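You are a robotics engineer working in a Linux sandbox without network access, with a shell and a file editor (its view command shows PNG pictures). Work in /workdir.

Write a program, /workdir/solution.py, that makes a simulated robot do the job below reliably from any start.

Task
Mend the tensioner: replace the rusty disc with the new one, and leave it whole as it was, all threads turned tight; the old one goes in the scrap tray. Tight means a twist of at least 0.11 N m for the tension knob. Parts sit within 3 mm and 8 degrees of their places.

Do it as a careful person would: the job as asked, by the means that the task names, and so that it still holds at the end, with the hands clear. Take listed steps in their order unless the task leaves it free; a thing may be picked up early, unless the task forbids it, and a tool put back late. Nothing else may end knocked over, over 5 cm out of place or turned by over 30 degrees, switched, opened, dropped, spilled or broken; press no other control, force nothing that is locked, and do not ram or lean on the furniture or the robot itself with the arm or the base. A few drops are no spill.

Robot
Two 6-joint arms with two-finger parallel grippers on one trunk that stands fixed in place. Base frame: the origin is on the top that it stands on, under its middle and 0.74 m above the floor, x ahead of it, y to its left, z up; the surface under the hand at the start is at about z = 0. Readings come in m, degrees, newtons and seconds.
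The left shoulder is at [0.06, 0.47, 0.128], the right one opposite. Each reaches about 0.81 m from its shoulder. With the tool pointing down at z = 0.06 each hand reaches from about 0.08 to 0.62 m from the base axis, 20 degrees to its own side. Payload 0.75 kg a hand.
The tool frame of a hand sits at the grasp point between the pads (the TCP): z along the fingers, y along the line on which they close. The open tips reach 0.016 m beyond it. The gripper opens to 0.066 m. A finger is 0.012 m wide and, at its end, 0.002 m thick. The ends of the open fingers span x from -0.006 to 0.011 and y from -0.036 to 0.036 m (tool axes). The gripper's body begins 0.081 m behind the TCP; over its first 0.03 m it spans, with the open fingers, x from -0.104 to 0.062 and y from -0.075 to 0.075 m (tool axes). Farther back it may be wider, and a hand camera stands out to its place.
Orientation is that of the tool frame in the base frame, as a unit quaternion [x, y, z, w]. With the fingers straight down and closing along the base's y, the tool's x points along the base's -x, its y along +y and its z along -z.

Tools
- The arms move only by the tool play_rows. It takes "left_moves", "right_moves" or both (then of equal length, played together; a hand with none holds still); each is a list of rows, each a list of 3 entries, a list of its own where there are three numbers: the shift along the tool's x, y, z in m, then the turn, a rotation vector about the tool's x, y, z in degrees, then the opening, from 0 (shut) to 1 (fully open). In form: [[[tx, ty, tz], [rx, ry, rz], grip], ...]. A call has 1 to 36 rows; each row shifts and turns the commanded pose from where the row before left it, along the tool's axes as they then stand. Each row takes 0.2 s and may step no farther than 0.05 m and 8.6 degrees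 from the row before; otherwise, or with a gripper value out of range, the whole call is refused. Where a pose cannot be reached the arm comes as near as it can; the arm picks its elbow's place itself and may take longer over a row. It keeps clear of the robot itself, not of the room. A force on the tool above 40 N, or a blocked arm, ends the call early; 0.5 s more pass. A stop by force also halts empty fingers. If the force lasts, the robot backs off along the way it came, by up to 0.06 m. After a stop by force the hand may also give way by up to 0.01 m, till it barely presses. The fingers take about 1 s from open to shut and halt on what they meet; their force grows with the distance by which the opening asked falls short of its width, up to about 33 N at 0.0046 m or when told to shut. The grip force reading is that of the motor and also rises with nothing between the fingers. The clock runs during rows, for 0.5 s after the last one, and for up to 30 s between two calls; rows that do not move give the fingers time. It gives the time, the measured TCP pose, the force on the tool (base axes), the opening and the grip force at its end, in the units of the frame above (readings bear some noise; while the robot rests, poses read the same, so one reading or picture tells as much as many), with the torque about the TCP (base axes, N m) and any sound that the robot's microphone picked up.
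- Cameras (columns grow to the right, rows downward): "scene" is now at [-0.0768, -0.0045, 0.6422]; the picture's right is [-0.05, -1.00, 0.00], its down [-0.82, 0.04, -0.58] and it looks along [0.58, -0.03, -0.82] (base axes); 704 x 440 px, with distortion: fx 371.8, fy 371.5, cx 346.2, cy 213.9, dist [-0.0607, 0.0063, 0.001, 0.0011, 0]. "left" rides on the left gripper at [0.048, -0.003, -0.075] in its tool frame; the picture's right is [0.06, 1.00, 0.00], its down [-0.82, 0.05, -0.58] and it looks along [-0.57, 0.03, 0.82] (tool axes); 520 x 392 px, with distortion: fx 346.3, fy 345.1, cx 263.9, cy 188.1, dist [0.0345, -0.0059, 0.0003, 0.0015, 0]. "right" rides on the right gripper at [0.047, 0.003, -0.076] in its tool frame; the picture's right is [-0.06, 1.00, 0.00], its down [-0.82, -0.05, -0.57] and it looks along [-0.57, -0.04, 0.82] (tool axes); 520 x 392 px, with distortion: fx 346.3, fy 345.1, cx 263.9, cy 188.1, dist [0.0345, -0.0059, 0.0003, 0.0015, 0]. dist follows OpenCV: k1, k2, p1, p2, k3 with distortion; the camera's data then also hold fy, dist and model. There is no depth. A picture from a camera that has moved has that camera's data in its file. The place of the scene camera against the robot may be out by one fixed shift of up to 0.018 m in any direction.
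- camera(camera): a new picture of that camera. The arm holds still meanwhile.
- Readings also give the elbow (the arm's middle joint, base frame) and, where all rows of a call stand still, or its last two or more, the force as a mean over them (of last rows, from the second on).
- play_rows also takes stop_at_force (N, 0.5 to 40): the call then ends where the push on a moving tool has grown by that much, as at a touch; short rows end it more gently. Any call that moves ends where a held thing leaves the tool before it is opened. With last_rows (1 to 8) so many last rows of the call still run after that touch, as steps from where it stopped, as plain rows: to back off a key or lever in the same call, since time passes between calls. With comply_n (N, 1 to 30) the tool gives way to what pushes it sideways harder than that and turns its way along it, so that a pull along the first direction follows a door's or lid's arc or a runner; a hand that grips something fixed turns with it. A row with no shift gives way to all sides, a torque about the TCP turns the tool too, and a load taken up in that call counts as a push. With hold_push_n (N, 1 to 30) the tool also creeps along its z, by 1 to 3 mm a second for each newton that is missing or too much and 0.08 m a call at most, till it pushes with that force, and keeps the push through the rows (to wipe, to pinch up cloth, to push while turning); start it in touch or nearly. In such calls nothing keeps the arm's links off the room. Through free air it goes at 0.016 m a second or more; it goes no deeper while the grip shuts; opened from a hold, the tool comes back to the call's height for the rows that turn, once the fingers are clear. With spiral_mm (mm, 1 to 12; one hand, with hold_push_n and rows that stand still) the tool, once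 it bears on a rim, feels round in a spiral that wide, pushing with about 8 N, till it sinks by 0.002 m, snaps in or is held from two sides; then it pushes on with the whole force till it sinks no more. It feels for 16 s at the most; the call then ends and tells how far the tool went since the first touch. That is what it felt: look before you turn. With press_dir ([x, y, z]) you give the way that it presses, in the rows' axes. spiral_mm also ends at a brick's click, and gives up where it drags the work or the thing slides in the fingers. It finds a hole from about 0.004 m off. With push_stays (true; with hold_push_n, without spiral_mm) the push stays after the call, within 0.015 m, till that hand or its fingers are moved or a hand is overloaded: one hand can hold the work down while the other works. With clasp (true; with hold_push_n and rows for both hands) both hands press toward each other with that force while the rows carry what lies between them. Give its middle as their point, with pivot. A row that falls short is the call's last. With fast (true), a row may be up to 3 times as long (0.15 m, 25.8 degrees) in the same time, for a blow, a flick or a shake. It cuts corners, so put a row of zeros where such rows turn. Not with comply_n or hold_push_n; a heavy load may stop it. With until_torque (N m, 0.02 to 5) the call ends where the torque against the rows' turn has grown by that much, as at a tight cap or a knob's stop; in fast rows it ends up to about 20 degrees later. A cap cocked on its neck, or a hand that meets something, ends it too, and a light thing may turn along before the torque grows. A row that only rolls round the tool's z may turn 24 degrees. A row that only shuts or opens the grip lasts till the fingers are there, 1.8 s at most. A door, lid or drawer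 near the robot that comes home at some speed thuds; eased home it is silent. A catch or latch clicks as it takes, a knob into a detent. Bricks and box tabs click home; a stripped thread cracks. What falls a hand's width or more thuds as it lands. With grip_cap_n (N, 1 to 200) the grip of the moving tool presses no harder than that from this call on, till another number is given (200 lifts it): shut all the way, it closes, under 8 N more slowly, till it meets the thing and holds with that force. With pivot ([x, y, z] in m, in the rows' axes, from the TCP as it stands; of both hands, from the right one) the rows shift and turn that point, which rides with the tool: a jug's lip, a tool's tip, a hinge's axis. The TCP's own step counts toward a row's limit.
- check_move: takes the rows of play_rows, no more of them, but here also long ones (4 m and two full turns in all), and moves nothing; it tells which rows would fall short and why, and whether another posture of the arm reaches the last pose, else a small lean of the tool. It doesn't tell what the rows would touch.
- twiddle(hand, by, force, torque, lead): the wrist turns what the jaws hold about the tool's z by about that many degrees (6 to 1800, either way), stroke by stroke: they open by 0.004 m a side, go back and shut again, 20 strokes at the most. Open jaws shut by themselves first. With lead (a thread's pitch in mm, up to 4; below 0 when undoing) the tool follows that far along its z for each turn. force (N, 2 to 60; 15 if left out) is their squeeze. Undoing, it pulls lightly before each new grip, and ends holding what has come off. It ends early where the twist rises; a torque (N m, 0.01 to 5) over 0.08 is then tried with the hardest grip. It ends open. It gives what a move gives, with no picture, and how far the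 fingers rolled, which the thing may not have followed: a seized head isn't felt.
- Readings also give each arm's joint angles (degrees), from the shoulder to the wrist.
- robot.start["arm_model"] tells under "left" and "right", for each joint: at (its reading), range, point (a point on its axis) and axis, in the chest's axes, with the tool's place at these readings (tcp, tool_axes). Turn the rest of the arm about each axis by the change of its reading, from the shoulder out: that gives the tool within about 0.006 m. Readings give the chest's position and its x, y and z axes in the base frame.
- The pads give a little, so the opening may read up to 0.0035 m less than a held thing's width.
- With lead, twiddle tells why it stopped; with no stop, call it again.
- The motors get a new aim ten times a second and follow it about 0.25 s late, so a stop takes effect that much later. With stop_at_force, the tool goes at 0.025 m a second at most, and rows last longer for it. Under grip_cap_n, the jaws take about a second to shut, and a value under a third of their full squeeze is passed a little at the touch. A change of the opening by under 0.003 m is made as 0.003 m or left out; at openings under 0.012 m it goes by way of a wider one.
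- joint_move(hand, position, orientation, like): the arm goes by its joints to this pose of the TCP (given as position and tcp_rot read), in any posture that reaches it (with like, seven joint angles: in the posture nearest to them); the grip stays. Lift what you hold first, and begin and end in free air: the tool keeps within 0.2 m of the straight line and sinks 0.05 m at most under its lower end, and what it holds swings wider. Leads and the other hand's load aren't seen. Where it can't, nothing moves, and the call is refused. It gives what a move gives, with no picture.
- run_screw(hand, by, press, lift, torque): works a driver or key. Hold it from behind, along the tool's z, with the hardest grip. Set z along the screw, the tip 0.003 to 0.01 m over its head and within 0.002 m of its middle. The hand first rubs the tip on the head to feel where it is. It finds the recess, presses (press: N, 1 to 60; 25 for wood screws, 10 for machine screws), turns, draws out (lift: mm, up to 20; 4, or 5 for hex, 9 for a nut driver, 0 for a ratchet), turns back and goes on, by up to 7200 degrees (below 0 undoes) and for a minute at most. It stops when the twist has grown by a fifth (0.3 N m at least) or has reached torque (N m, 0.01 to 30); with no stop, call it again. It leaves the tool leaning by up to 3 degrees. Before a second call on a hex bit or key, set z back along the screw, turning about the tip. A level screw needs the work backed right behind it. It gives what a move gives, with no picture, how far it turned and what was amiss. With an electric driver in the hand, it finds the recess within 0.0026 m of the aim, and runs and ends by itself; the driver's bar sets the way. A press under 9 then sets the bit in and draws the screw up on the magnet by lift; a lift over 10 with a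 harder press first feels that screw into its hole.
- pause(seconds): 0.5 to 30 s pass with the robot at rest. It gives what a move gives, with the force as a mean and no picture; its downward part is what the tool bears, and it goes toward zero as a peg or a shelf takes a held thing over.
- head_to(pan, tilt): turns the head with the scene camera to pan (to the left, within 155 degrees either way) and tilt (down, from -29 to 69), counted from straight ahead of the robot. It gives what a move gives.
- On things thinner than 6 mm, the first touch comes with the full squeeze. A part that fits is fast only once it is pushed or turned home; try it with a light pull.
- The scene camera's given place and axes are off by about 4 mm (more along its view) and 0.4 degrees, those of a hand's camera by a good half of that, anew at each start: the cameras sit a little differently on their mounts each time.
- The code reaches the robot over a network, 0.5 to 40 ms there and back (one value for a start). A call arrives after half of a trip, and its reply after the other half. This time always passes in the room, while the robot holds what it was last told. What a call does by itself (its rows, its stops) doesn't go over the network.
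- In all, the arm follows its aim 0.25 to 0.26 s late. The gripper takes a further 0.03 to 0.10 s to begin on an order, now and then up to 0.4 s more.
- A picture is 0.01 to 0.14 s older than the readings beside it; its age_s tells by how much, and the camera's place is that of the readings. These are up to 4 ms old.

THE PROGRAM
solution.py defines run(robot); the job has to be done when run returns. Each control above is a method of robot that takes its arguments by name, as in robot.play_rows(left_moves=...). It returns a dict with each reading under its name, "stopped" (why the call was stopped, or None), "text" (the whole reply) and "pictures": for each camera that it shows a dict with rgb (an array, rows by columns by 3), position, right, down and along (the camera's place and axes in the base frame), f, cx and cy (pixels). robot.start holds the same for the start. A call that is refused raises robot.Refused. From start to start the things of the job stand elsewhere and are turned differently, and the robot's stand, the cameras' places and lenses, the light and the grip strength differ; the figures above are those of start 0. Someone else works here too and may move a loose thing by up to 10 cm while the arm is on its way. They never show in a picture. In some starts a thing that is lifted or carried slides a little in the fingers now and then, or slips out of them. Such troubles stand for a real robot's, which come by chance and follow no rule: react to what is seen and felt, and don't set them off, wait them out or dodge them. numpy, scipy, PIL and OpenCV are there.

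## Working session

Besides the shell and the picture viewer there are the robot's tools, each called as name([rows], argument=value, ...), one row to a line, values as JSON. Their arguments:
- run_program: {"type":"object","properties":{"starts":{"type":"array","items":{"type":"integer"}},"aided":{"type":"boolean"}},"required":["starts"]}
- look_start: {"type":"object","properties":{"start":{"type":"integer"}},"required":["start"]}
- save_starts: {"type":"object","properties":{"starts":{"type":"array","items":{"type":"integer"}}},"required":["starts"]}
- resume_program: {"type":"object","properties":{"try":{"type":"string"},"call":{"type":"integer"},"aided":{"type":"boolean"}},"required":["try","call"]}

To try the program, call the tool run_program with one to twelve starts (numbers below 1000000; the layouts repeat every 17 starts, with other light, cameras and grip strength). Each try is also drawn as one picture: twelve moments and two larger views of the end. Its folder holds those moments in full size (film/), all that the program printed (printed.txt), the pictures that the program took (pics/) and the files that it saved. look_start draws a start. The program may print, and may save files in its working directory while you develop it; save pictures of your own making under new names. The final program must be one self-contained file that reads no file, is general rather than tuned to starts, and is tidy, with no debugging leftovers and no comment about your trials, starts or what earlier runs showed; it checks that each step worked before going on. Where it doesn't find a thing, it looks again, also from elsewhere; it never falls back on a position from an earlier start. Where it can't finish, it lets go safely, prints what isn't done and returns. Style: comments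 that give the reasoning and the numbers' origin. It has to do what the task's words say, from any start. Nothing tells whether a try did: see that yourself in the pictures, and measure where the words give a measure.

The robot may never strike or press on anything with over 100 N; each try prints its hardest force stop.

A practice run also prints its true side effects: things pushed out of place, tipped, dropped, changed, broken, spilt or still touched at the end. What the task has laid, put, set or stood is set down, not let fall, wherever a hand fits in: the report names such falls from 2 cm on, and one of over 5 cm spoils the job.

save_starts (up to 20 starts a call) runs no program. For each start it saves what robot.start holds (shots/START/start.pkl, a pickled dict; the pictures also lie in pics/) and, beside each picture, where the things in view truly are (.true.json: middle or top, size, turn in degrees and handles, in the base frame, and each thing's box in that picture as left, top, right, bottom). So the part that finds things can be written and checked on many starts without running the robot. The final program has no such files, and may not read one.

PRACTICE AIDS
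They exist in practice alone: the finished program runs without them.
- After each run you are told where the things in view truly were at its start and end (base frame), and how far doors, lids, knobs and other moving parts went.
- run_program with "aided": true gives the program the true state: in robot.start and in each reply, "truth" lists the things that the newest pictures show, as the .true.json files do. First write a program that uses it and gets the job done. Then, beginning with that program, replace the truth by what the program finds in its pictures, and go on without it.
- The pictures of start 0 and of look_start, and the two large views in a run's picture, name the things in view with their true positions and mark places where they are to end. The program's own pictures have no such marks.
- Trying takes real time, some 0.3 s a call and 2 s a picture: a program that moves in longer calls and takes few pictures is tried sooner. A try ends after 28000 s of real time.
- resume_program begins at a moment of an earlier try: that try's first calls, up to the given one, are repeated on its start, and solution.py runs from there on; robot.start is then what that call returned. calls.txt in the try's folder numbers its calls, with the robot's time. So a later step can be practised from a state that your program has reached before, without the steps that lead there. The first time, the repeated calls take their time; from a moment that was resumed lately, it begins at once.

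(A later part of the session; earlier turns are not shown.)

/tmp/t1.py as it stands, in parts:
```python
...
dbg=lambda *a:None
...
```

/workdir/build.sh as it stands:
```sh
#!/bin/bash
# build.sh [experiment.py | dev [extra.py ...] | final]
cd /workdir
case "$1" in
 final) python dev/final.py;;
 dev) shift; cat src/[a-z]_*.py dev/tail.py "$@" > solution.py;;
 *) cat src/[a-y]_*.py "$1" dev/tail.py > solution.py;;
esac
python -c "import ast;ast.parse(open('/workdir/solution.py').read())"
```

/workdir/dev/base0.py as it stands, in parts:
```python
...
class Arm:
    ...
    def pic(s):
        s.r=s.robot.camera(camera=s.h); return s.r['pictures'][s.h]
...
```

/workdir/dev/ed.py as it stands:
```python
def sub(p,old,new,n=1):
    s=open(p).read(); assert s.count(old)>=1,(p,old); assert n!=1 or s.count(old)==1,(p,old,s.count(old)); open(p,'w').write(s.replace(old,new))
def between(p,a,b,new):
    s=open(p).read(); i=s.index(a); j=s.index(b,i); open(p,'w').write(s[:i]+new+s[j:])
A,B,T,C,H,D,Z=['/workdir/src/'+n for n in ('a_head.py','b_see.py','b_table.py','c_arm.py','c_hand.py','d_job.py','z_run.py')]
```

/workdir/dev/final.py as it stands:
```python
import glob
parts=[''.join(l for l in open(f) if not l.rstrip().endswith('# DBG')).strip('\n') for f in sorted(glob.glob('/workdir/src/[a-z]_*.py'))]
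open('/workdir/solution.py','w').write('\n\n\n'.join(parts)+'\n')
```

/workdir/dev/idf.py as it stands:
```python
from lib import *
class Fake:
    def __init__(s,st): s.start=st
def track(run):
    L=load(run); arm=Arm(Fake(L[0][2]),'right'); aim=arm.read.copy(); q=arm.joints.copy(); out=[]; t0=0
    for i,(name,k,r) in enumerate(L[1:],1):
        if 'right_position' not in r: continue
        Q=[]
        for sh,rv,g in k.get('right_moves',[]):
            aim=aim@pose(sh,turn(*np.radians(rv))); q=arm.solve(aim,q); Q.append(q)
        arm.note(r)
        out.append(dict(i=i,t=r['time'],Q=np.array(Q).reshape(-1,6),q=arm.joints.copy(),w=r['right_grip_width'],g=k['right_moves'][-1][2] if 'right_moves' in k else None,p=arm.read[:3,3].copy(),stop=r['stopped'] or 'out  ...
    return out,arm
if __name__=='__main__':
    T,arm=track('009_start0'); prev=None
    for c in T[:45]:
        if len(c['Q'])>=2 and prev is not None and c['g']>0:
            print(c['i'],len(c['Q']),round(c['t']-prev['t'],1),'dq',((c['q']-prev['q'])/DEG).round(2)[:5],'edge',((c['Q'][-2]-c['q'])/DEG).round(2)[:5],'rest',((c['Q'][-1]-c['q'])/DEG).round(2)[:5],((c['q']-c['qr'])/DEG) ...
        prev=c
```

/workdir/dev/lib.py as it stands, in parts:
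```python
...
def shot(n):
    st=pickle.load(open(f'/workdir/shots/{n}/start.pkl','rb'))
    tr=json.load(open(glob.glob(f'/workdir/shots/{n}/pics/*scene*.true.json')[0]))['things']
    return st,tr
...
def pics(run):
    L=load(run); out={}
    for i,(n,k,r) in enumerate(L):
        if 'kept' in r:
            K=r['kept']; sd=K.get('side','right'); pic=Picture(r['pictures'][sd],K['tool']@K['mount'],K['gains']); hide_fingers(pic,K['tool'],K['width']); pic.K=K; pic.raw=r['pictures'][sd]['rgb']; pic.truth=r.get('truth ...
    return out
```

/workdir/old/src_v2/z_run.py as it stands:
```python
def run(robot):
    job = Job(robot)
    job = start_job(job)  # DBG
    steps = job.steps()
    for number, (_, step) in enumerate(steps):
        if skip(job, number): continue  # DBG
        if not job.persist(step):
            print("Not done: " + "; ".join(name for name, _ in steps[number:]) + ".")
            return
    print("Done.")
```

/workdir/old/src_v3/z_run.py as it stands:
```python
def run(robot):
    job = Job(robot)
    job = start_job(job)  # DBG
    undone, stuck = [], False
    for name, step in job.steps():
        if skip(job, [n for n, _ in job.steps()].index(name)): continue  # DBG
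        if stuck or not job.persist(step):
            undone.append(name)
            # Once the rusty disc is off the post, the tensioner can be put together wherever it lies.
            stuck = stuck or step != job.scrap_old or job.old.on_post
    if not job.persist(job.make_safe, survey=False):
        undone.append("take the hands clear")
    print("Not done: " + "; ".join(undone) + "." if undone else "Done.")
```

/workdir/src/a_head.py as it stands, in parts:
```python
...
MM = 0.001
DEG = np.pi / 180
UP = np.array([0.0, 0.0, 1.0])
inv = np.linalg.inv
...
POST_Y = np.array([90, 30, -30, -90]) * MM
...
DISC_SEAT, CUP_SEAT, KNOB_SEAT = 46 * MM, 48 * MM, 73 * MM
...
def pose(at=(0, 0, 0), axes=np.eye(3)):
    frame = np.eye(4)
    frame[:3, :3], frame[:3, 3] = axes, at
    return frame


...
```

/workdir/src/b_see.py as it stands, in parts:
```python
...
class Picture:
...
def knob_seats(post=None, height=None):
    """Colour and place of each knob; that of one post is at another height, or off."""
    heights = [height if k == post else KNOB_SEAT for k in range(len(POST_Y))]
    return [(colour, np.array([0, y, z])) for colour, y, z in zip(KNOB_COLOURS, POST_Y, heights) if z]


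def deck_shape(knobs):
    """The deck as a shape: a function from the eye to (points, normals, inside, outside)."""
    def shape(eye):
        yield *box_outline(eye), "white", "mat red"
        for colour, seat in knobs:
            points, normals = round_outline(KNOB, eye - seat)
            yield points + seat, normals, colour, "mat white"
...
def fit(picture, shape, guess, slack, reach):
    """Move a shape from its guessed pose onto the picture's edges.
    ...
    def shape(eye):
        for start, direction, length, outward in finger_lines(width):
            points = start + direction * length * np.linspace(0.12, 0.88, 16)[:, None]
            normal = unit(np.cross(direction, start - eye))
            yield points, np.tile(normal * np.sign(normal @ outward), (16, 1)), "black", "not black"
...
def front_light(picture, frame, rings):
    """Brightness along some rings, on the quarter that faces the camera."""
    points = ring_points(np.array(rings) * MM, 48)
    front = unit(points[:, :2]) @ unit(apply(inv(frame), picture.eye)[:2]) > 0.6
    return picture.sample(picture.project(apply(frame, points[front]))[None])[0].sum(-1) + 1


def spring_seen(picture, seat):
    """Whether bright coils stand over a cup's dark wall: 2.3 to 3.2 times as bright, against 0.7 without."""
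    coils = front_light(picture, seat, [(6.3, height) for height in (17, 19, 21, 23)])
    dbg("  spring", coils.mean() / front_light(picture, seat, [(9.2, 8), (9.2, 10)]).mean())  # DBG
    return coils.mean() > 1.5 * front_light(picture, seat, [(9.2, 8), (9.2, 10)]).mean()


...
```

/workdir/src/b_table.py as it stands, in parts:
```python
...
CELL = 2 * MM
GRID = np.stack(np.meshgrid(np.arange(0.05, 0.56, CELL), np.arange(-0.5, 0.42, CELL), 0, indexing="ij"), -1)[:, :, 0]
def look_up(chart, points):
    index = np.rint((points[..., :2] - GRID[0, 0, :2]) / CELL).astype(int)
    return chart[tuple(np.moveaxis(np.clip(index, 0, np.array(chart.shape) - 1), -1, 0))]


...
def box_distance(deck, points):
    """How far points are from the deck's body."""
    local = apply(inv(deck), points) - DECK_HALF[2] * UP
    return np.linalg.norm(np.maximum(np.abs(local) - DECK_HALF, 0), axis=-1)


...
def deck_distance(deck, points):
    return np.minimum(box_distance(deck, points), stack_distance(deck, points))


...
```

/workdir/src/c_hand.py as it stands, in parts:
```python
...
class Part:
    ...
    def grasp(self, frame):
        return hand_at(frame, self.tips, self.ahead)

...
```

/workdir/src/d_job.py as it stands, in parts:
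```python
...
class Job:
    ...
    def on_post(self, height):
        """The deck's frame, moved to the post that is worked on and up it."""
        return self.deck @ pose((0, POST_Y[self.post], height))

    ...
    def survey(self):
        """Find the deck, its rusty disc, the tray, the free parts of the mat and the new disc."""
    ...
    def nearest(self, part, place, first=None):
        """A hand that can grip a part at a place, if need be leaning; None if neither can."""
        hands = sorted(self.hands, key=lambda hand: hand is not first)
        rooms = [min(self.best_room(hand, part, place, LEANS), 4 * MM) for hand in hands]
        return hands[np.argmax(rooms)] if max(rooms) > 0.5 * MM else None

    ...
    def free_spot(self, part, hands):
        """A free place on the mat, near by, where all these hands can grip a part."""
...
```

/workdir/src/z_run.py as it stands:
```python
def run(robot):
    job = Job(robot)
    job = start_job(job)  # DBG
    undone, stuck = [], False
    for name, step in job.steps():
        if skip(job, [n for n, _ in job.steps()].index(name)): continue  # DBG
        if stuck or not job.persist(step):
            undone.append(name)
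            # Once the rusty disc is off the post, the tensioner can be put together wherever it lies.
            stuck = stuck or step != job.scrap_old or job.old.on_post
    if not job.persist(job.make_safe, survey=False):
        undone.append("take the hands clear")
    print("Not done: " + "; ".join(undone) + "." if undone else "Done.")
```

```bash
cd /workdir && python /tmp/t1.py; cat > /tmp/t2.py <<'EOF'
import sys; sys.path.insert(0,'/workdir/dev')
from lib import *
import lib,re,os
vals=[]
def ratio(picture, seat):
    coils = front_light(picture, seat, [(6.3, height) for height in (17, 19, 21, 23)])
    return coils.mean() / front_light(picture, seat, [(9.2, 8), (9.2, 10)]).mean()
for d in sorted(glob.glob('/workdir/runs/018_start*')+glob.glob('/workdir/runs/017_start*')):
    if not os.path.exists(d+'/dbg.txt'): continue
    L=open(d+'/dbg.txt').read().split('\n')
    P=pics(os.path.basename(d))
    out=[]
    for step in (3,4):
        i=[k for k,l in enumerate(L) if f'=== step {step}' in l]
        if not i: continue
        for l in L[i[0]:]:
            if '  deck ' in l:
                n=int(l.split()[0]); pic=P[n]; K=pic.K
                slack = np.r_[3 * MM, 3 * MM, 0.1 * MM, 0, 0, 2 * DEG]
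                deck,_,_=fit(pic,deck_shape(knob_seats(K['post'])),K['deck'],slack,12)
                out.append(round(float(ratio(pic,deck@pose((0,POST_Y[K['post']],CUP_SEAT)))),2)); break
    print(os.path.basename(d),out)
EOF
python /tmp/t2.py
```

```text
0 deck [ 0.322 -0.048] tilt 0.0 new room 15 | kno 0 @[ 0.254 -0.1  ] r10 s93 m74 | spr 0 @[ 0.254 -0.15 ] r11 s117 m76 | rus 88 @[ 0.222 -0.05 ] r12 s19 m42 | tray room 16 t 0.5
1 deck [ 0.268 -0.095] tilt 0.0 new room 14 | kno -30 @[ 0.354 -0.11 ] r16 s100 m92 | spr 0 @[ 0.202 -0.13 ] r11 s62 m64 | rus 0 @[0.202 0.   ] r6 s15 m70 | tray room 15 t 0.5
2 deck [ 0.256 -0.081] tilt 0.0 new room 15 | kno -30 @[ 0.346 -0.1  ] r20 s97 m88 | spr -30 @[ 0.342 -0.16 ] r17 s146 m92 | rus -88 @[0.354 0.   ] r11 s10 m80 | tray room 16 t 0.4
3 deck [ 0.319 -0.035] tilt 0.0 new room 65 | kno -1 @[ 0.25 -0.1 ] r10 s90 m74 | spr 87 @[ 0.282 -0.19 ] r11 s161 m108 | rus -89 @[ 0.218 -0.04 ] r11 s18 m42 | tray room 15 t 0.5
4 deck [ 0.225 -0.029] tilt 0.0 new room 19 | kno -88 @[ 0.31 -0.09] r10 s110 m102 | spr -60 @[ 0.318 -0.14 ] r18 s146 m94 | rus 0 @[ 0.318 -0.01 ] r17 s20 m92 | tray room 15 t 0.4
5 deck [ 0.202 -0.034] tilt 5.5 new room 37 | kno -33 @[ 0.286 -0.12 ] r13 s127 m86 | spr -91 @[ 0.246 -0.2  ] r13 s139 m124 | rus -3 @[0.31 0.  ] r27 s33 m66 | tray room 4 t 0.5
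6 deck [ 0.271 -0.044] tilt 0.0 new room 13 | kno 0 @[ 0.202 -0.11 ] r10 s52 m66 | spr 0 @[ 0.37 -0.11] r22 s90 m76 | rus 0 @[0.202 0.   ] r6 s15 m64 | tray room 16 t 0.4
7 deck [ 0.272 -0.096] tilt 8.4 new room 2 | kno -27 @[ 0.374 -0.11 ] r16 s87 m84 | spr 3 @[ 0.398 -0.16 ] r12 s106 m62 | rus -85 @[0.218 0.06 ] r11 s12 m70 | tray room 15 t 0.5
8 deck [ 0.32  -0.035] tilt 4.5 new room 67 | kno -88 @[ 0.366 -0.2  ] r11 s157 m140 | spr -60 @[ 0.314 -0.21 ] r11 s193 m116 | rus -88 @[ 0.218 -0.04 ] r11 s18 m22 | tray room 12 t 0.6
9 deck [ 0.259 -0.087] tilt 0.0 new room 32 | kno -0 @[ 0.19 -0.18] r10 s84 m90 | spr -30 @[ 0.346 -0.1  ] r19 s97 m71 | rus -0 @[0.194 0.   ] r6 s9 m76 | tray room 15 t 0.4
10 deck [ 0.222 -0.042] tilt 0.0 new room 31 | kno -30 @[ 0.306 -0.11 ] r12 s129 m92 | spr 88 @[ 0.222 -0.2  ] r11 s121 m134 | rus -0 @[0.314 0.   ] r16 s31 m84 | tray room 15 t 0.4
11 deck [ 0.22  -0.026] tilt 0.0 new room 46 | kno -30 @[ 0.302 -0.1  ] r13 s123 m88 | spr 88 @[ 0.222 -0.19 ] r11 s114 m142 | rus 0 @[ 0.31 -0.01] r14 s24 m80 | tray room 15 t 0.4
12 deck [ 0.326 -0.042] tilt 0.0 new room 62 | kno -0 @[ 0.258 -0.1  ] r10 s97 m94 | spr -0 @[ 0.258 -0.15 ] r11 s120 m100 | rus -88 @[ 0.226 -0.04 ] r12 s25 m56 | tray room 15 t 0.5
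13 deck [ 0.301 -0.085] tilt 4.1 new room 74 | kno -1 @[ 0.398 -0.17 ] r18 s113 m82 | spr -1 @[ 0.402 -0.11 ] r19 s68 m80 | rus 29 @[0.21 0.01] r11 s19 m32 | tray room 12 t 0.7
14 deck [ 0.208 -0.044] tilt 0.0 new room 27 | kno -30 @[ 0.294 -0.11 ] r13 s128 m108 | spr -60 @[ 0.298 -0.16 ] r18 s156 m104 | rus -0 @[0.302 0.   ] r17 s36 m100 | tray room 15 t 0.4
15 deck [ 0.26  -0.093] tilt 0.0 new room 11 | kno -30 @[ 0.346 -0.11 ] r16 s105 m96 | spr 0 @[ 0.194 -0.14 ] r11 s61 m58 | rus 88 @[0.218 0.06 ] r9 s12 m86 | tray room 15 t 0.4
16 deck [ 0.317 -0.074] tilt 0.0 new room 21 | kno -30 @[ 0.402 -0.16 ] r14 s103 m98 | spr 0 @[ 0.25 -0.1 ] r11 s90 m61 | rus 88 @[ 0.218 -0.04 ] r11 s18 m32 | tray room 15 t 0.5
017_start102 [2.03]
017_start103 [2.44]
017_start106 [2.25]
017_start110 [2.27]
018_start200 [2.35, 0.74]
018_start204 [2.25, 0.84]
018_start205 [2.32, 0.76]
018_start206 [2.54, 0.77]
018_start207 [2.49, 0.75]
018_start208 [2.06, 0.81]
018_start209 [2.2, 0.77]
018_start210 [2.6, 0.78]
018_start211 [2.97, 0.77]
018_start212 [2.35, 0.76]
018_start213 [2.45, 0.79]
018_start219 [2.29, 0.78]
```

```bash
cd /workdir && cat > /tmp/e2.py <<'EOF'
from ed import *
sub(B,'2.3 to 3.2 times as bright, against 0.7 without.','2 to 3 times as bright, against 0.8 without.')
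sub(B,'coils.mean() > 1.5 * front','coils.mean() > 1.4 * front')
EOF
PYTHONPATH=dev python /tmp/e2.py; cat > /tmp/t3.py <<'EOF'
import sys; sys.path.insert(0,'/workdir/dev')
from idf import *
dbg=lambda *a:None
import lib; lib.dbg=dbg
class FR:
    def __init__(s,st): s.start=st
    def camera(s,camera): return s.start
ims=[]
for n in range(17):
    st,tr=shot(n); t=time.time(); job=Job(FR(st)); job.withdraw=lambda h:None
    job.calibrate=lambda h:(np.zeros(3),np.array([0,0,1,0.])); job.survey()
    h=job.right
    for part,hands in ((job.knob,(h,)),):
        h.read=part.grasp(job.on_post(0.1)); h.in_hand=inv(h.read)@job.on_post(0.1); part.on_post=False; h.held=part
        f=job.free_spot(part,hands); part.place=f; h.held=None
    job.new.on_post=True
    im=np.zeros(GRID.shape[:2]+(3,),'u1'); im[job.mat]=(0,70,0); im[deck_distance(job.deck,GRID+0.02*UP)==0]=200; im[job.tray>0]=(0,0,120)
    ok=tot=0
    for x in np.arange(-0.1,0.101,0.0125):
        for y in np.arange(-0.1,0.101,0.0125):
            if not 0.045<np.hypot(x,y)<0.1: continue
            p=f[:3,3]+[x,y,0]
            if box_distance(job.deck,p+0.005*UP)<0.018: continue
            if not look_up(job.mat,p): p=p*[1,1,0]
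            g=job.nearest(job.knob,pose(p)) is not None
            tot+=1; ok+=g
            i=np.rint((p[:2]-GRID[0,0,:2])/CELL).astype(int); cv2.circle(im,(int(i[1]),int(i[0])),2,(0,255,0) if g else (0,0,255),-1)
    print(n,ok,tot,round(ok/tot,2),round(time.time()-t))
    ims.append(im[::-1,::-1][20:,130:400].copy())
ims.append(ims[0]*0)
cv2.imwrite('/tmp/v.png',np.vstack([np.hstack(ims[i:i+6]) for i in (0,6,12)]))
EOF
python /tmp/t3.py
```

```text
0 84 84 1.0 2
1 102 102 1.0 2
2 102 102 1.0 2
3 87 87 1.0 2
4 103 103 1.0 2
5 110 110 1.0 2
6 85 87 0.98 2
7 113 114 0.99 2
8 122 122 1.0 3
9 103 103 1.0 2
10 104 104 1.0 2
11 99 99 1.0 2
12 86 86 1.0 2
13 119 119 1.0 2
14 103 103 1.0 2
15 102 102 1.0 2
16 110 110 1.0 2
```

View /tmp/v.png

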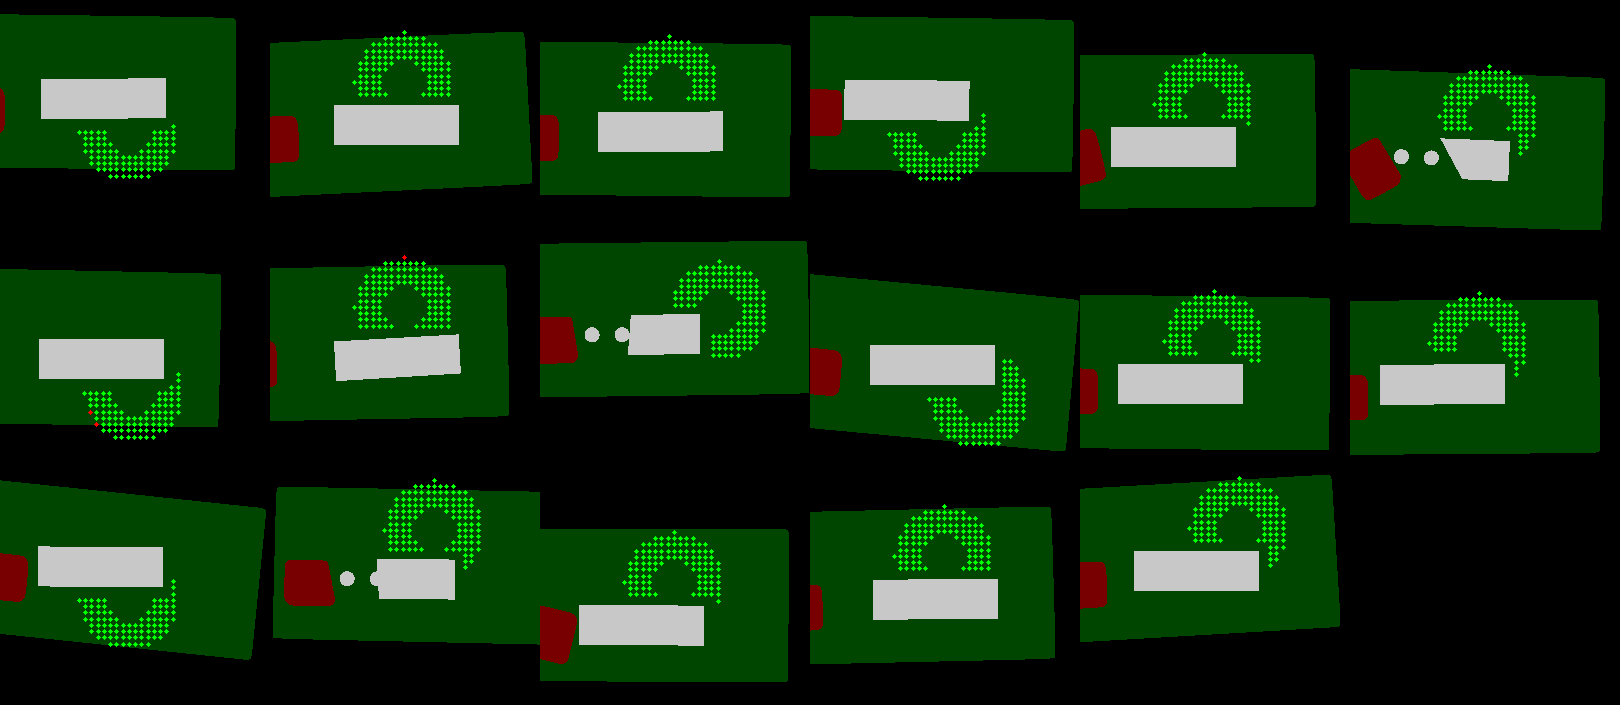

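```bash
cd /workdir && ./build.sh dev && cp -r src old/src_v4
```

```text
(no output)
```

run_program(starts=[400,404,405,407,408,409,410,411,413,414,415,416], aided=true)

```text
start 400: the program ran to its end; ended at 535 s after 354 calls; force stops 0; side effects: none; picture: runs/020_start400/film.png
truly, at the start (base frame, m): tensioner deck middle [0.265, -0.09, 0.051], turned -90.0 degrees; disc middle [0.265, 0.0, 0.053], turned -90.0 degrees; disc middle [0.265, 0.0, 0.057], turned -90.0 degrees; spring cup middle [0.265, 0.0, 0.062], turned -90.0 degrees; disc middle [0.265, -0.06, 0.053], turned -90.0 degrees; disc middle [0.265, -0.06, 0.057], turned -90.0 degrees; spring cup middle [0.265, -0.06, 0.062], turned -90.0 degrees; disc middle [0.265, -0.12, 0.053], turned -90.0 degrees; new disc middle [0.184, -0.271, 0.021], turned 85.0 degrees; spring cup middle [0.265, -0.12, 0.062], turned -90.0 degrees; disc middle [0.265, -0.18, 0.053], turned -90.0 degrees; disc middle [0.265, -0.18, 0.057], turned -90.0 degrees; spring cup middle [0.265, -0.18, 0.062], turned -90.0 degrees; tension knob middle [0.265, 0.0, 0.09], turned -90.0 degrees; tension knob middle [0.265, -0.06, 0.09], turned -90.0 degrees; tension knob middle [0.265, -0.12, 0.09], turned -90.0 degrees
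truly, at the end (base frame, m): tensioner deck middle [0.266, -0.09, 0.051], turned -90.0 degrees; disc middle [0.265, 0.0, 0.057], turned -90.0 degrees; spring cup middle [0.265, 0.0, 0.062], turned -90.0 degrees; disc middle [0.266, -0.06, 0.053], turned -90.0 degrees; disc middle [0.266, -0.06, 0.057], turned -90.0 degrees; spring cup middle [0.266, -0.06, 0.062], turned -90.0 degrees; disc middle [0.266, -0.12, 0.053], turned -73.0 degrees; new disc middle [0.266, -0.12, 0.057], turned 82.0 degrees; spring cup middle [0.266, -0.12, 0.062], turned -89.0 degrees; disc middle [0.266, -0.18, 0.053], turned -90.0 degrees; disc middle [0.266, -0.18, 0.057], turned -90.0 degrees; spring cup middle [0.266, -0.18, 0.062], turned -90.0 degrees; tension knob middle [0.265, 0.0, 0.09], turned -90.0 degrees; tension knob middle [0.266, -0.06, 0.09], turned -90.0 degrees; tension knob middle [0.266, -0.12, 0.09], turned -171.0 degrees; tension knob middle [0.266, -0.18, 0.09], turned -90.0 degrees
Hitch: the two discs do not part.
Done.
calls 355 real 1310

start 404: the program ran to its end; ended at 447 s after 284 calls; force stops 0; side effects: none; picture: runs/020_start404/film.png
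truly, at the start (base frame, m): tensioner deck middle [0.315, -0.09, 0.06], turned -90.0 degrees; disc middle [0.315, -0.001, 0.069], turned -90.0 degrees; disc middle [0.315, -0.001, 0.073], turned -90.0 degrees; spring cup middle [0.315, -0.001, 0.078], turned -90.0 degrees; tension spring middle [0.315, -0.002, 0.087], turned -90.0 degrees; disc middle [0.315, -0.06, 0.064], turned -90.0 degrees; disc middle [0.315, -0.061, 0.068], turned -90.0 degrees; spring cup middle [0.315, -0.061, 0.073], turned -90.0 degrees; tension spring middle [0.315, -0.062, 0.082], turned -90.0 degrees; disc middle [0.315, -0.12, 0.059], turned -90.0 degrees; new disc middle [0.269, -0.343, 0.021], turned 89.0 degrees; spring cup middle [0.315, -0.12, 0.069], turned -90.0 degrees; disc middle [0.315, -0.181, 0.055], turned -90.0 degrees; disc middle [0.315, -0.181, 0.059], turned -90.0 degrees; spring cup middle [0.315, -0.181, 0.064], turned -90.0 degrees; tension knob middle [0.315, -0.004, 0.106], turned -90.0 degrees
truly, at the end (base frame, m): tensioner deck middle [0.315, -0.092, 0.059], turned -90.0 degrees; disc middle [0.316, -0.002, 0.069], turned -90.0 degrees; disc middle [0.316, -0.003, 0.073], turned -90.0 degrees; spring cup middle [0.316, -0.003, 0.078], turned -90.0 degrees; disc middle [0.316, -0.063, 0.068], turned -90.0 degrees; spring cup middle [0.316, -0.063, 0.073], turned -90.0 degrees; disc middle [0.315, -0.122, 0.059], turned -90.0 degrees; new disc middle [0.315, -0.122, 0.063], turned 87.0 degrees; spring cup middle [0.316, -0.123, 0.069], turned -115.0 degrees; disc middle [0.315, -0.182, 0.055], turned -90.0 degrees; disc middle [0.315, -0.183, 0.059], turned -91.0 degrees; spring cup middle [0.315, -0.183, 0.064], turned -90.0 degrees; tension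 spring middle [0.315, -0.184, 0.072], turned -90.0 degrees; tension knob middle [0.316, -0.005, 0.106], turned -90.0 degrees; tension knob middle [0.316, -0.065, 0.101], turned -90.0 degrees; tension knob middle [0.315, -0.125, 0.097], turned -155.0 degrees
Done.
calls 285 real 1170

start 405: the program ran to its end; ended at 460 s after 290 calls; force stops 0; side effects: none; picture: runs/020_start405/film.png
truly, at the start (base frame, m): tensioner deck middle [0.215, -0.04, 0.051], turned -90.0 degrees; disc middle [0.215, 0.05, 0.053], turned -90.0 degrees; disc middle [0.215, 0.05, 0.057], turned -90.0 degrees; spring cup middle [0.215, 0.05, 0.062], turned -90.0 degrees; disc middle [0.215, -0.01, 0.053], turned -90.0 degrees; disc middle [0.215, -0.01, 0.057], turned -90.0 degrees; spring cup middle [0.215, -0.01, 0.062], turned -90.0 degrees; disc middle [0.215, -0.07, 0.053], turned -90.0 degrees; new disc middle [0.185, -0.24, 0.021], turned 90.0 degrees; spring cup middle [0.215, -0.07, 0.062], turned -90.0 degrees; disc middle [0.215, -0.13, 0.053], turned -90.0 degrees; disc middle [0.215, -0.13, 0.057], turned -90.0 degrees; spring cup middle [0.215, -0.13, 0.062], turned -90.0 degrees; tension knob middle [0.215, 0.05, 0.09], turned -90.0 degrees; tension knob middle [0.215, -0.01, 0.09], turned -90.0 degrees; tension knob middle [0.215, -0.07, 0.09], turned -90.0 degrees
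truly, at the end (base frame, m): tensioner deck middle [0.215, -0.041, 0.051], turned -90.0 degrees; disc middle [0.215, 0.049, 0.053], turned -90.0 degrees; disc middle [0.215, 0.049, 0.057], turned -90.0 degrees; spring cup middle [0.215, 0.049, 0.062], turned -90.0 degrees; disc middle [0.215, -0.011, 0.053], turned -90.0 degrees; disc middle [0.215, -0.011, 0.057], turned -90.0 degrees; spring cup middle [0.215, -0.011, 0.062], turned -90.0 degrees; disc middle [0.216, -0.071, 0.053], turned -91.0 degrees; new disc middle [0.216, -0.071, 0.057], turned 89.0 degrees; spring cup middle [0.215, -0.072, 0.062], turned -90.0 degrees; disc middle [0.215, -0.131, 0.053], turned -90.0 degrees; disc middle [0.215, -0.131, 0.057], turned -90.0 degrees; spring cup middle [0.215, -0.131, 0.062], turned -90.0 degrees; tension knob middle [0.215, 0.049, 0.09], turned -90.0 degrees; tension knob middle [0.215, -0.011, 0.09], turned -90.0 degrees; tension knob middle [0.215, -0.071, 0.09], turned -114.0 degrees
Done.
calls 291 real 1210

start 407: the program ran to its end; ended at 454 s after 299 calls; force stops 0; side effects: none; picture: runs/020_start407/film.png
truly, at the start (base frame, m): tensioner deck middle [0.315, -0.09, 0.051], turned -90.0 degrees; disc middle [0.315, 0.0, 0.053], turned -90.0 degrees; disc middle [0.315, 0.0, 0.057], turned -90.0 degrees; spring cup middle [0.315, 0.0, 0.062], turned -90.0 degrees; disc middle [0.315, -0.06, 0.053], turned -90.0 degrees; disc middle [0.315, -0.06, 0.057], turned -90.0 degrees; spring cup middle [0.315, -0.06, 0.062], turned -90.0 degrees; tension spring middle [0.315, -0.06, 0.071], turned -90.0 degrees; disc middle [0.315, -0.12, 0.053], turned -90.0 degrees; new disc middle [0.281, -0.281, 0.021],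 turned 94.0 degrees; spring cup middle [0.315, -0.12, 0.062], turned -90.0 degrees; disc middle [0.315, -0.18, 0.053], turned -90.0 degrees; disc middle [0.315, -0.18, 0.057], turned -90.0 degrees; spring cup middle [0.315, -0.18, 0.062], turned -90.0 degrees; tension knob middle [0.315, 0.0, 0.09], turned -90.0 degrees; tension knob middle [0.315, -0.06, 0.09], turned -90.0 degrees
truly, at the end (base frame, m): tensioner deck middle [0.315, -0.09, 0.051], turned -90.0 degrees; disc middle [0.315, 0.0, 0.057], turned -90.0 degrees; spring cup middle [0.315, 0.0, 0.062], turned -90.0 degrees; disc middle [0.315, -0.06, 0.053], turned -90.0 degrees; disc middle [0.315, -0.06, 0.057], turned -90.0 degrees; spring cup middle [0.315, -0.06, 0.062], turned -90.0 degrees; disc middle [0.315, -0.12, 0.053], turned -89.0 degrees; new disc middle [0.315, -0.119, 0.057], turned 93.0 degrees; spring cup middle [0.315, -0.12, 0.062], turned -90.0 degrees; disc middle [0.315, -0.18, 0.053], turned -90.0 degrees; disc middle [0.315, -0.18, 0.057], turned -90.0 degrees; spring cup middle [0.315, -0.18, 0.062], turned -90.0 degrees; tension spring middle [0.315, -0.18, 0.071], turned -90.0 degrees; tension knob middle [0.315, 0.0, 0.09], turned -90.0 degrees; tension knob middle [0.315, -0.06, 0.09], turned -90.0 degrees; tension knob middle [0.315, -0.12, 0.09], turned -119.0 degrees
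Done.
calls 300 real 1154

start 408: the program ran to its end; ended at 399 s after 256 calls; force stops 0; side effects: none; picture: runs/020_start408/film.png
truly, at the start (base frame, m): tensioner deck middle [0.315, -0.04, 0.051], turned -90.0 degrees; disc middle [0.315, 0.05, 0.053], turned -90.0 degrees; disc middle [0.315, 0.05, 0.057], turned -90.0 degrees; spring cup middle [0.315, 0.05, 0.062], turned -90.0 degrees; disc middle [0.315, -0.01, 0.053], turned -90.0 degrees; disc middle [0.315, -0.01, 0.057], turned -90.0 degrees; spring cup middle [0.315, -0.01, 0.062], turned -90.0 degrees; tension spring middle [0.315, -0.01, 0.071], turned -90.0 degrees; disc middle [0.315, -0.07, 0.053], turned -90.0 degrees; new disc middle [0.256, -0.211, 0.021], turned 89.0 degrees; spring cup middle [0.315, -0.07, 0.062], turned -90.0 degrees; tension spring middle [0.315, -0.07, 0.071], turned -90.0 degrees; disc middle [0.315, -0.13, 0.053], turned -90.0 degrees; disc middle [0.315, -0.13, 0.057], turned -90.0 degrees; spring cup middle [0.315, -0.13, 0.062], turned -90.0 degrees; tension spring middle [0.315, -0.13, 0.071], turned -90.0 degrees
truly, at the end (base frame, m): tensioner deck middle [0.315, -0.04, 0.051], turned -90.0 degrees; disc middle [0.315, 0.05, 0.053], turned -90.0 degrees; disc middle [0.315, 0.05, 0.057], turned -90.0 degrees; spring cup middle [0.315, 0.05, 0.062], turned -90.0 degrees; disc middle [0.315, -0.01, 0.053], turned -90.0 degrees; disc middle [0.315, -0.01, 0.057], turned -90.0 degrees; spring cup middle [0.315, -0.01, 0.062], turned -90.0 degrees; disc middle [0.315, -0.07, 0.053], turned -90.0 degrees; new disc middle [0.315, -0.07, 0.057], turned 88.0 degrees; spring cup middle [0.315, -0.07, 0.062], turned -91.0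 degrees; disc middle [0.315, -0.13, 0.053], turned -90.0 degrees; disc middle [0.315, -0.13, 0.057], turned -90.0 degrees; spring cup middle [0.315, -0.13, 0.062], turned -90.0 degrees; tension knob middle [0.315, 0.05, 0.09], turned -90.0 degrees; tension knob middle [0.315, -0.01, 0.09], turned -90.0 degrees; tension knob middle [0.315, -0.07, 0.09], turned -177.0 degrees
Done.
calls 257 real 1063

start 409: the program ran to its end; ended at 494 s after 304 calls; force stops 0; side effects: none; picture: runs/020_start409/film.png
truly, at the start (base frame, m): tensioner deck middle [0.265, -0.09, 0.051], turned -90.0 degrees; disc middle [0.265, 0.0, 0.053], turned -90.0 degrees; disc middle [0.265, 0.0, 0.057], turned -90.0 degrees; spring cup middle [0.265, 0.0, 0.062], turned -90.0 degrees; disc middle [0.265, -0.06, 0.057], turned -90.0 degrees; spring cup middle [0.265, -0.06, 0.062], turned -90.0 degrees; new disc middle [0.227, -0.264, 0.021], turned 93.0 degrees; spring cup middle [0.265, -0.12, 0.062], turned -90.0 degrees; disc middle [0.265, -0.18, 0.057], turned -90.0 degrees; spring cup middle [0.265, -0.18, 0.062], turned -90.0 degrees; tension knob middle [0.265, 0.0, 0.09], turned -90.0 degrees; tension knob middle [0.265, -0.06, 0.09], turned -90.0 degrees; tension knob middle [0.265, -0.12, 0.09], turned -90.0 degrees; tension knob middle [0.265, -0.18, 0.09], turned -90.0 degrees; rusty disc middle [0.265, -0.12, 0.057], turned -90.0 degrees; scrap tray top [0.235, 0.157, 0.013], turned -87.0 degrees
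truly, at the end (base frame, m): tensioner deck middle [0.265, -0.09, 0.051], turned -90.0 degrees; disc middle [0.265, 0.0, 0.053], turned -90.0 degrees; disc middle [0.265, 0.0, 0.057], turned -90.0 degrees; spring cup middle [0.265, 0.0, 0.062], turned -90.0 degrees; disc middle [0.265, -0.06, 0.057], turned -90.0 degrees; spring cup middle [0.265, -0.06, 0.062], turned -90.0 degrees; new disc middle [0.265, -0.12, 0.057], turned 93.0 degrees; spring cup middle [0.265, -0.12, 0.062], turned -87.0 degrees; disc middle [0.265, -0.18, 0.053], turned -90.0 degrees; disc middle [0.265, -0.18, 0.057], turned -90.0 degrees; spring cup middle [0.265, -0.18, 0.062], turned -90.0 degrees; tension knob middle [0.265, 0.0, 0.09], turned -90.0 degrees; tension knob middle [0.265, -0.06, 0.09], turned -90.0 degrees; tension knob middle [0.265, -0.12, 0.09], turned -178.0 degrees; tension knob middle [0.265, -0.18, 0.09], turned -90.0 degrees; rusty disc middle [0.235, 0.159, 0.015], turned -91.0 degrees
Hitch: the right hand does not come to its place.
Done.
calls 305 real 1257

start 410: the program ran to its end; ended at 426 s after 274 calls; force stops 0; side effects: none; picture: runs/020_start410/film.png
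truly, at the start (base frame, m): tensioner deck middle [0.265, -0.09, 0.051], turned -90.0 degrees; disc middle [0.265, 0.0, 0.053], turned -90.0 degrees; disc middle [0.265, 0.0, 0.057], turned -90.0 degrees; spring cup middle [0.265, 0.0, 0.062], turned -90.0 degrees; tension spring middle [0.265, 0.0, 0.071], turned -90.0 degrees; disc middle [0.265, -0.06, 0.053], turned -90.0 degrees; disc middle [0.265, -0.06, 0.057], turned -90.0 degrees; spring cup middle [0.265, -0.06, 0.062], turned -90.0 degrees; tension spring middle [0.265, -0.06, 0.071], turned -90.0 degrees; disc middle [0.265, -0.12, 0.053], turned -90.0 degrees; new disc middle [0.217, -0.256, 0.021], turned 89.0 degrees; spring cup middle [0.265, -0.12, 0.062], turned -90.0 degrees; disc middle [0.265, -0.18, 0.053], turned -90.0 degrees; disc middle [0.265, -0.18, 0.057], turned -90.0 degrees; spring cup middle [0.265, -0.18, 0.062], turned -90.0 degrees; tension knob middle [0.265, 0.0, 0.09], turned -90.0 degrees
truly, at the end (base frame, m): tensioner deck middle [0.265, -0.09, 0.051], turned -90.0 degrees; disc middle [0.265, 0.0, 0.057], turned -90.0 degrees; spring cup middle [0.265, 0.0, 0.062], turned -90.0 degrees; disc middle [0.265, -0.06, 0.057], turned -90.0 degrees; spring cup middle [0.265, -0.06, 0.062], turned -90.0 degrees; disc middle [0.265, -0.12, 0.053], turned -89.0 degrees; new disc middle [0.265, -0.12, 0.057], turned 60.0 degrees; spring cup middle [0.265, -0.12, 0.062], turned -87.0 degrees; disc middle [0.265, -0.18, 0.053], turned -90.0 degrees; disc middle [0.265, -0.18, 0.057], turned -90.0 degrees; spring cup middle [0.265, -0.18, 0.062], turned -90.0 degrees; tension spring middle [0.265, -0.18, 0.071], turned -90.0 degrees; tension knob middle [0.265, 0.0, 0.09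], turned -90.0 degrees; tension knob middle [0.265, -0.06, 0.09], turned -90.0 degrees; tension knob middle [0.265, -0.12, 0.09], turned 179.0 degrees; tension knob middle [0.265, -0.18, 0.09], turned -90.0 degrees
Done.
calls 275 real 1115

start 411: the program ran to its end; ended at 467 s after 301 calls; force stops 0; side effects: none; picture: runs/020_start411/film.png
truly, at the start (base frame, m): tensioner deck middle [0.315, -0.04, 0.051], turned -90.0 degrees; disc middle [0.315, 0.05, 0.053], turned -90.0 degrees; disc middle [0.315, 0.05, 0.057], turned -90.0 degrees; spring cup middle [0.315, 0.05, 0.062], turned -90.0 degrees; tension spring middle [0.315, 0.05, 0.071], turned -90.0 degrees; disc middle [0.315, -0.01, 0.053], turned -90.0 degrees; disc middle [0.315, -0.01, 0.057], turned -90.0 degrees; spring cup middle [0.315, -0.01, 0.062], turned -90.0 degrees; tension spring middle [0.315, -0.01, 0.071], turned -90.0 degrees; disc middle [0.315, -0.07, 0.053], turned -90.0 degrees; new disc middle [0.257, -0.28, 0.021], turned 90.0 degrees; spring cup middle [0.315, -0.07, 0.062], turned -90.0 degrees; disc middle [0.315, -0.13, 0.053], turned -90.0 degrees; disc middle [0.315, -0.13, 0.057], turned -90.0 degrees; spring cup middle [0.315, -0.13, 0.062], turned -90.0 degrees; tension knob middle [0.315, 0.05, 0.09], turned -90.0 degrees
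truly, at the end (base frame, m): tensioner deck middle [0.312, -0.043, 0.051], turned -92.0 degrees; disc middle [0.315, 0.047, 0.053], turned -92.0 degrees; disc middle [0.315, 0.047, 0.057], turned -92.0 degrees; spring cup middle [0.315, 0.047, 0.062], turned -92.0 degrees; disc middle [0.313, -0.013, 0.053], turned -92.0 degrees; disc middle [0.313, -0.013, 0.057], turned -92.0 degrees; spring cup middle [0.313, -0.013, 0.062], turned -92.0 degrees; disc middle [0.311, -0.073, 0.053], turned -96.0 degrees; new disc middle [0.311, -0.073, 0.057], turned 84.0 degrees; spring cup middle [0.311, -0.073, 0.062], turned -92.0 degrees; disc middle [0.31, -0.133, 0.053], turned -92.0 degrees; disc middle [0.31, -0.133, 0.057], turned -92.0 degrees; spring cup middle [0.31, -0.133, 0.062], turned -92.0 degrees; tension knob middle [0.315, 0.047, 0.09], turned -91.0 degrees; tension knob middle [0.313, -0.013, 0.09], turned -91.0 degrees; tension knob middle [0.311, -0.073, 0.09], turned -141.0 degrees
Done.
calls 302 real 1204

start 413: the program ran to its end; ended at 454 s after 298 calls; force stops 0; side effects: none; picture: runs/020_start413/film.png
truly, at the start (base frame, m): tensioner deck middle [0.216, -0.039, 0.061], turned -93.0 degrees; disc middle [0.22, 0.051, 0.07], turned -93.0 degrees; disc middle [0.22, 0.051, 0.074], turned -93.0 degrees; spring cup middle [0.22, 0.05, 0.08], turned -93.0 degrees; disc middle [0.218, -0.009, 0.066], turned -93.0 degrees; disc middle [0.218, -0.01, 0.07], turned -93.0 degrees; spring cup middle [0.218, -0.01, 0.075], turned -93.0 degrees; disc middle [0.215, -0.068, 0.061], turned -92.0 degrees; new disc middle [0.156, -0.253, 0.021], turned 88.0 degrees; spring cup middle [0.215, -0.069, 0.07], turned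 -92.0 degrees; disc middle [0.212, -0.128, 0.056], turned -94.0 degrees; disc middle [0.212, -0.129, 0.06], turned -94.0 degrees; spring cup middle [0.212, -0.129, 0.065], turned -94.0 degrees; tension knob middle [0.222, 0.048, 0.108], turned -93.0 degrees; tension knob middle [0.219, -0.012, 0.103], turned -93.0 degrees; tension knob middle [0.217, -0.072, 0.098], turned -93.0 degrees
truly, at the end (base frame, m): tensioner deck middle [0.219, -0.036, 0.061], turned -94.0 degrees; disc middle [0.224, 0.054, 0.07], turned -94.0 degrees; disc middle [0.224, 0.053, 0.074], turned -94.0 degrees; spring cup middle [0.225, 0.053, 0.08], turned -94.0 degrees; disc middle [0.221, -0.006, 0.066], turned -95.0 degrees; disc middle [0.221, -0.007, 0.07], turned -95.0 degrees; spring cup middle [0.221, -0.007, 0.075], turned -95.0 degrees; disc middle [0.217, -0.066, 0.061], turned -92.0 degrees; new disc middle [0.217, -0.066, 0.065], turned 96.0 degrees; spring cup middle [0.217, -0.067, 0.07], turned -95.0 degrees; disc middle [0.212, -0.125, 0.056], turned -95.0 degrees; disc middle [0.213, -0.126, 0.06], turned -95.0 degrees; spring cup middle [0.213, -0.126, 0.066], turned -95.0 degrees; tension knob middle [0.226, 0.05, 0.108], turned -94.0 degrees; tension knob middle [0.222, -0.009, 0.103], turned -94.0 degrees; tension knob middle [0.219, -0.069, 0.098], turned -166.0 degrees
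Done.
calls 299 real 1224

start 414: the program ran to its end; ended at 443 s after 284 calls; force stops 0; side effects: none; picture: runs/020_start414/film.png
truly, at the start (base frame, m): tensioner deck middle [0.265, -0.04, 0.051], turned -90.0 degrees; disc middle [0.265, 0.05, 0.053], turned -90.0 degrees; disc middle [0.265, 0.05, 0.057], turned -90.0 degrees; spring cup middle [0.265, 0.05, 0.062], turned -90.0 degrees; disc middle [0.265, -0.01, 0.053], turned -90.0 degrees; disc middle [0.265, -0.01, 0.057], turned -90.0 degrees; spring cup middle [0.265, -0.01, 0.062], turned -90.0 degrees; disc middle [0.265, -0.07, 0.053], turned -90.0 degrees; new disc middle [0.213, -0.182, 0.021], turned 89.0 degrees; spring cup middle [0.265, -0.07, 0.062], turned -90.0 degrees; tension spring middle [0.265, -0.07, 0.071], turned -90.0 degrees; disc middle [0.265, -0.13, 0.053], turned -90.0 degrees; disc middle [0.265, -0.13, 0.057], turned -90.0 degrees; spring cup middle [0.265, -0.13, 0.062], turned -90.0 degrees; tension spring middle [0.265, -0.13, 0.071], turned -90.0 degrees; tension knob middle [0.265, 0.05, 0.09], turned -90.0 degrees
truly, at the end (base frame, m): tensioner deck middle [0.266, -0.039, 0.051], turned -90.0 degrees; disc middle [0.265, 0.051, 0.053], turned -90.0 degrees; disc middle [0.265, 0.051, 0.057], turned -90.0 degrees; spring cup middle [0.265, 0.051, 0.062], turned -90.0 degrees; disc middle [0.266, -0.009, 0.053], turned -90.0 degrees; disc middle [0.266, -0.009, 0.057], turned -90.0 degrees; spring cup middle [0.266, -0.009, 0.062], turned -90.0 degrees; disc middle [0.266, -0.069, 0.053], turned -90.0 degrees; new disc middle [0.267, -0.07, 0.057], turned 59.0 degrees; spring cup middle [0.266, -0.07, 0.062], turned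 -89.0 degrees; disc middle [0.266, -0.129, 0.053], turned -90.0 degrees; disc middle [0.266, -0.129, 0.057], turned -90.0 degrees; spring cup middle [0.266, -0.129, 0.062], turned -90.0 degrees; tension knob middle [0.265, 0.051, 0.09], turned -90.0 degrees; tension knob middle [0.266, -0.009, 0.09], turned -90.0 degrees; tension knob middle [0.266, -0.069, 0.09], turned -171.0 degrees
Done.
calls 285 real 1101

start 415: the program ran to its end; ended at 513 s after 325 calls; force stops 0; side effects: none; picture: runs/020_start415/film.png
truly, at the start (base frame, m): tensioner deck middle [0.274, -0.092, 0.055], turned -86.0 degrees; disc middle [0.269, -0.002, 0.058], turned -86.0 degrees; disc middle [0.269, -0.002, 0.062], turned -86.0 degrees; spring cup middle [0.27, -0.002, 0.067], turned -86.0 degrees; tension spring middle [0.271, -0.002, 0.075], turned -86.0 degrees; disc middle [0.273, -0.062, 0.058], turned -86.0 degrees; disc middle [0.273, -0.062, 0.062], turned -86.0 degrees; spring cup middle [0.274, -0.062, 0.067], turned -86.0 degrees; tension spring middle [0.275, -0.062, 0.075], turned -86.0 degrees; disc middle [0.277, -0.121, 0.058], turned -86.0 degrees; new disc middle [0.235, -0.222, 0.023], turned 87.0 degrees; spring cup middle [0.278, -0.121, 0.067], turned -86.0 degrees; disc middle [0.28, -0.182, 0.058], turned -86.0 degrees; disc middle [0.281, -0.182, 0.062], turned -86.0 degrees; spring cup middle [0.282, -0.182, 0.067], turned -86.0 degrees; tension knob middle [0.274, -0.002, 0.095], turned -86.0 degrees
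truly, at the end (base frame, m): tensioner deck middle [0.283, -0.069, 0.051], turned -80.0 degrees; disc middle [0.268, 0.02, 0.057], turned -80.0 degrees; spring cup middle [0.268, 0.02, 0.062], turned -80.0 degrees; disc middle [0.278, -0.039, 0.057], turned -80.0 degrees; spring cup middle [0.278, -0.039, 0.062], turned -80.0 degrees; new disc middle [0.288, -0.098, 0.057], turned 80.0 degrees; spring cup middle [0.288, -0.099, 0.062], turned -59.0 degrees; disc middle [0.298, -0.157, 0.053], turned -80.0 degrees; disc middle [0.298, -0.157, 0.057], turned -80.0 degrees; spring cup middle [0.298, -0.157, 0.062], turned -80.0 degrees; tension knob middle [0.268, 0.02, 0.09], turned -80.0 degrees; tension knob middle [0.278, -0.039, 0.09], turned -80.0 degrees; tension knob middle [0.288, -0.098, 0.09], turned -141.0 degrees; tension knob middle [0.298, -0.157, 0.09], turned -80.0 degrees; rusty disc middle [0.256, 0.202, 0.015], turned -69.0 degrees; scrap tray top [0.254, 0.199, 0.013], turned -89.0 degrees
Done.
calls 326 real 1313

start 416: the program ran to its end; ended at 496 s after 300 calls; force stops 0; side effects: none; picture: runs/020_start416/film.png
truly, at the start (base frame, m): tensioner deck middle [0.315, -0.041, 0.059], turned -90.0 degrees; disc middle [0.315, 0.048, 0.068], turned -90.0 degrees; disc middle [0.315, 0.048, 0.072], turned -90.0 degrees; spring cup middle [0.315, 0.048, 0.078], turned -90.0 degrees; tension spring middle [0.315, 0.047, 0.086], turned -90.0 degrees; disc middle [0.315, -0.011, 0.064], turned -90.0 degrees; disc middle [0.315, -0.011, 0.068], turned -90.0 degrees; spring cup middle [0.315, -0.012, 0.073], turned -90.0 degrees; tension spring middle [0.315, -0.012, 0.082], turned -90.0 degrees; disc middle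 [0.315, -0.071, 0.059], turned -90.0 degrees; new disc middle [0.276, -0.289, 0.021], turned 90.0 degrees; spring cup middle [0.315, -0.072, 0.069], turned -90.0 degrees; tension spring middle [0.315, -0.072, 0.077], turned -90.0 degrees; disc middle [0.315, -0.13, 0.055], turned -90.0 degrees; disc middle [0.315, -0.131, 0.059], turned -90.0 degrees; spring cup middle [0.315, -0.131, 0.064], turned -90.0 degrees
truly, at the end (base frame, m): tensioner deck middle [0.316, -0.04, 0.059], turned -91.0 degrees; disc middle [0.317, 0.049, 0.068], turned -91.0 degrees; disc middle [0.317, 0.049, 0.072], turned -91.0 degrees; spring cup middle [0.317, 0.049, 0.078], turned -91.0 degrees; disc middle [0.316, -0.01, 0.064], turned -91.0 degrees; disc middle [0.316, -0.011, 0.068], turned -91.0 degrees; spring cup middle [0.316, -0.011, 0.073], turned -91.0 degrees; disc middle [0.316, -0.071, 0.059], turned -87.0 degrees; new disc middle [0.316, -0.071, 0.063], turned 91.0 degrees; spring cup middle [0.316, -0.072, 0.069], turned -89.0 degrees; disc middle [0.315, -0.13, 0.055], turned -90.0 degrees; disc middle [0.315, -0.13, 0.059], turned -90.0 degrees; spring cup middle [0.315, -0.13, 0.064], turned -90.0 degrees; tension spring middle [0.315, -0.131, 0.072], turned -90.0 degrees; tension knob middle [0.317, 0.046, 0.106], turned -90.0 degrees; tension knob middle [0.316, -0.014, 0.101], turned -90.0 degrees
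Hitch: the right hand does not come to its place.
Done.
calls 301 real 1240
```

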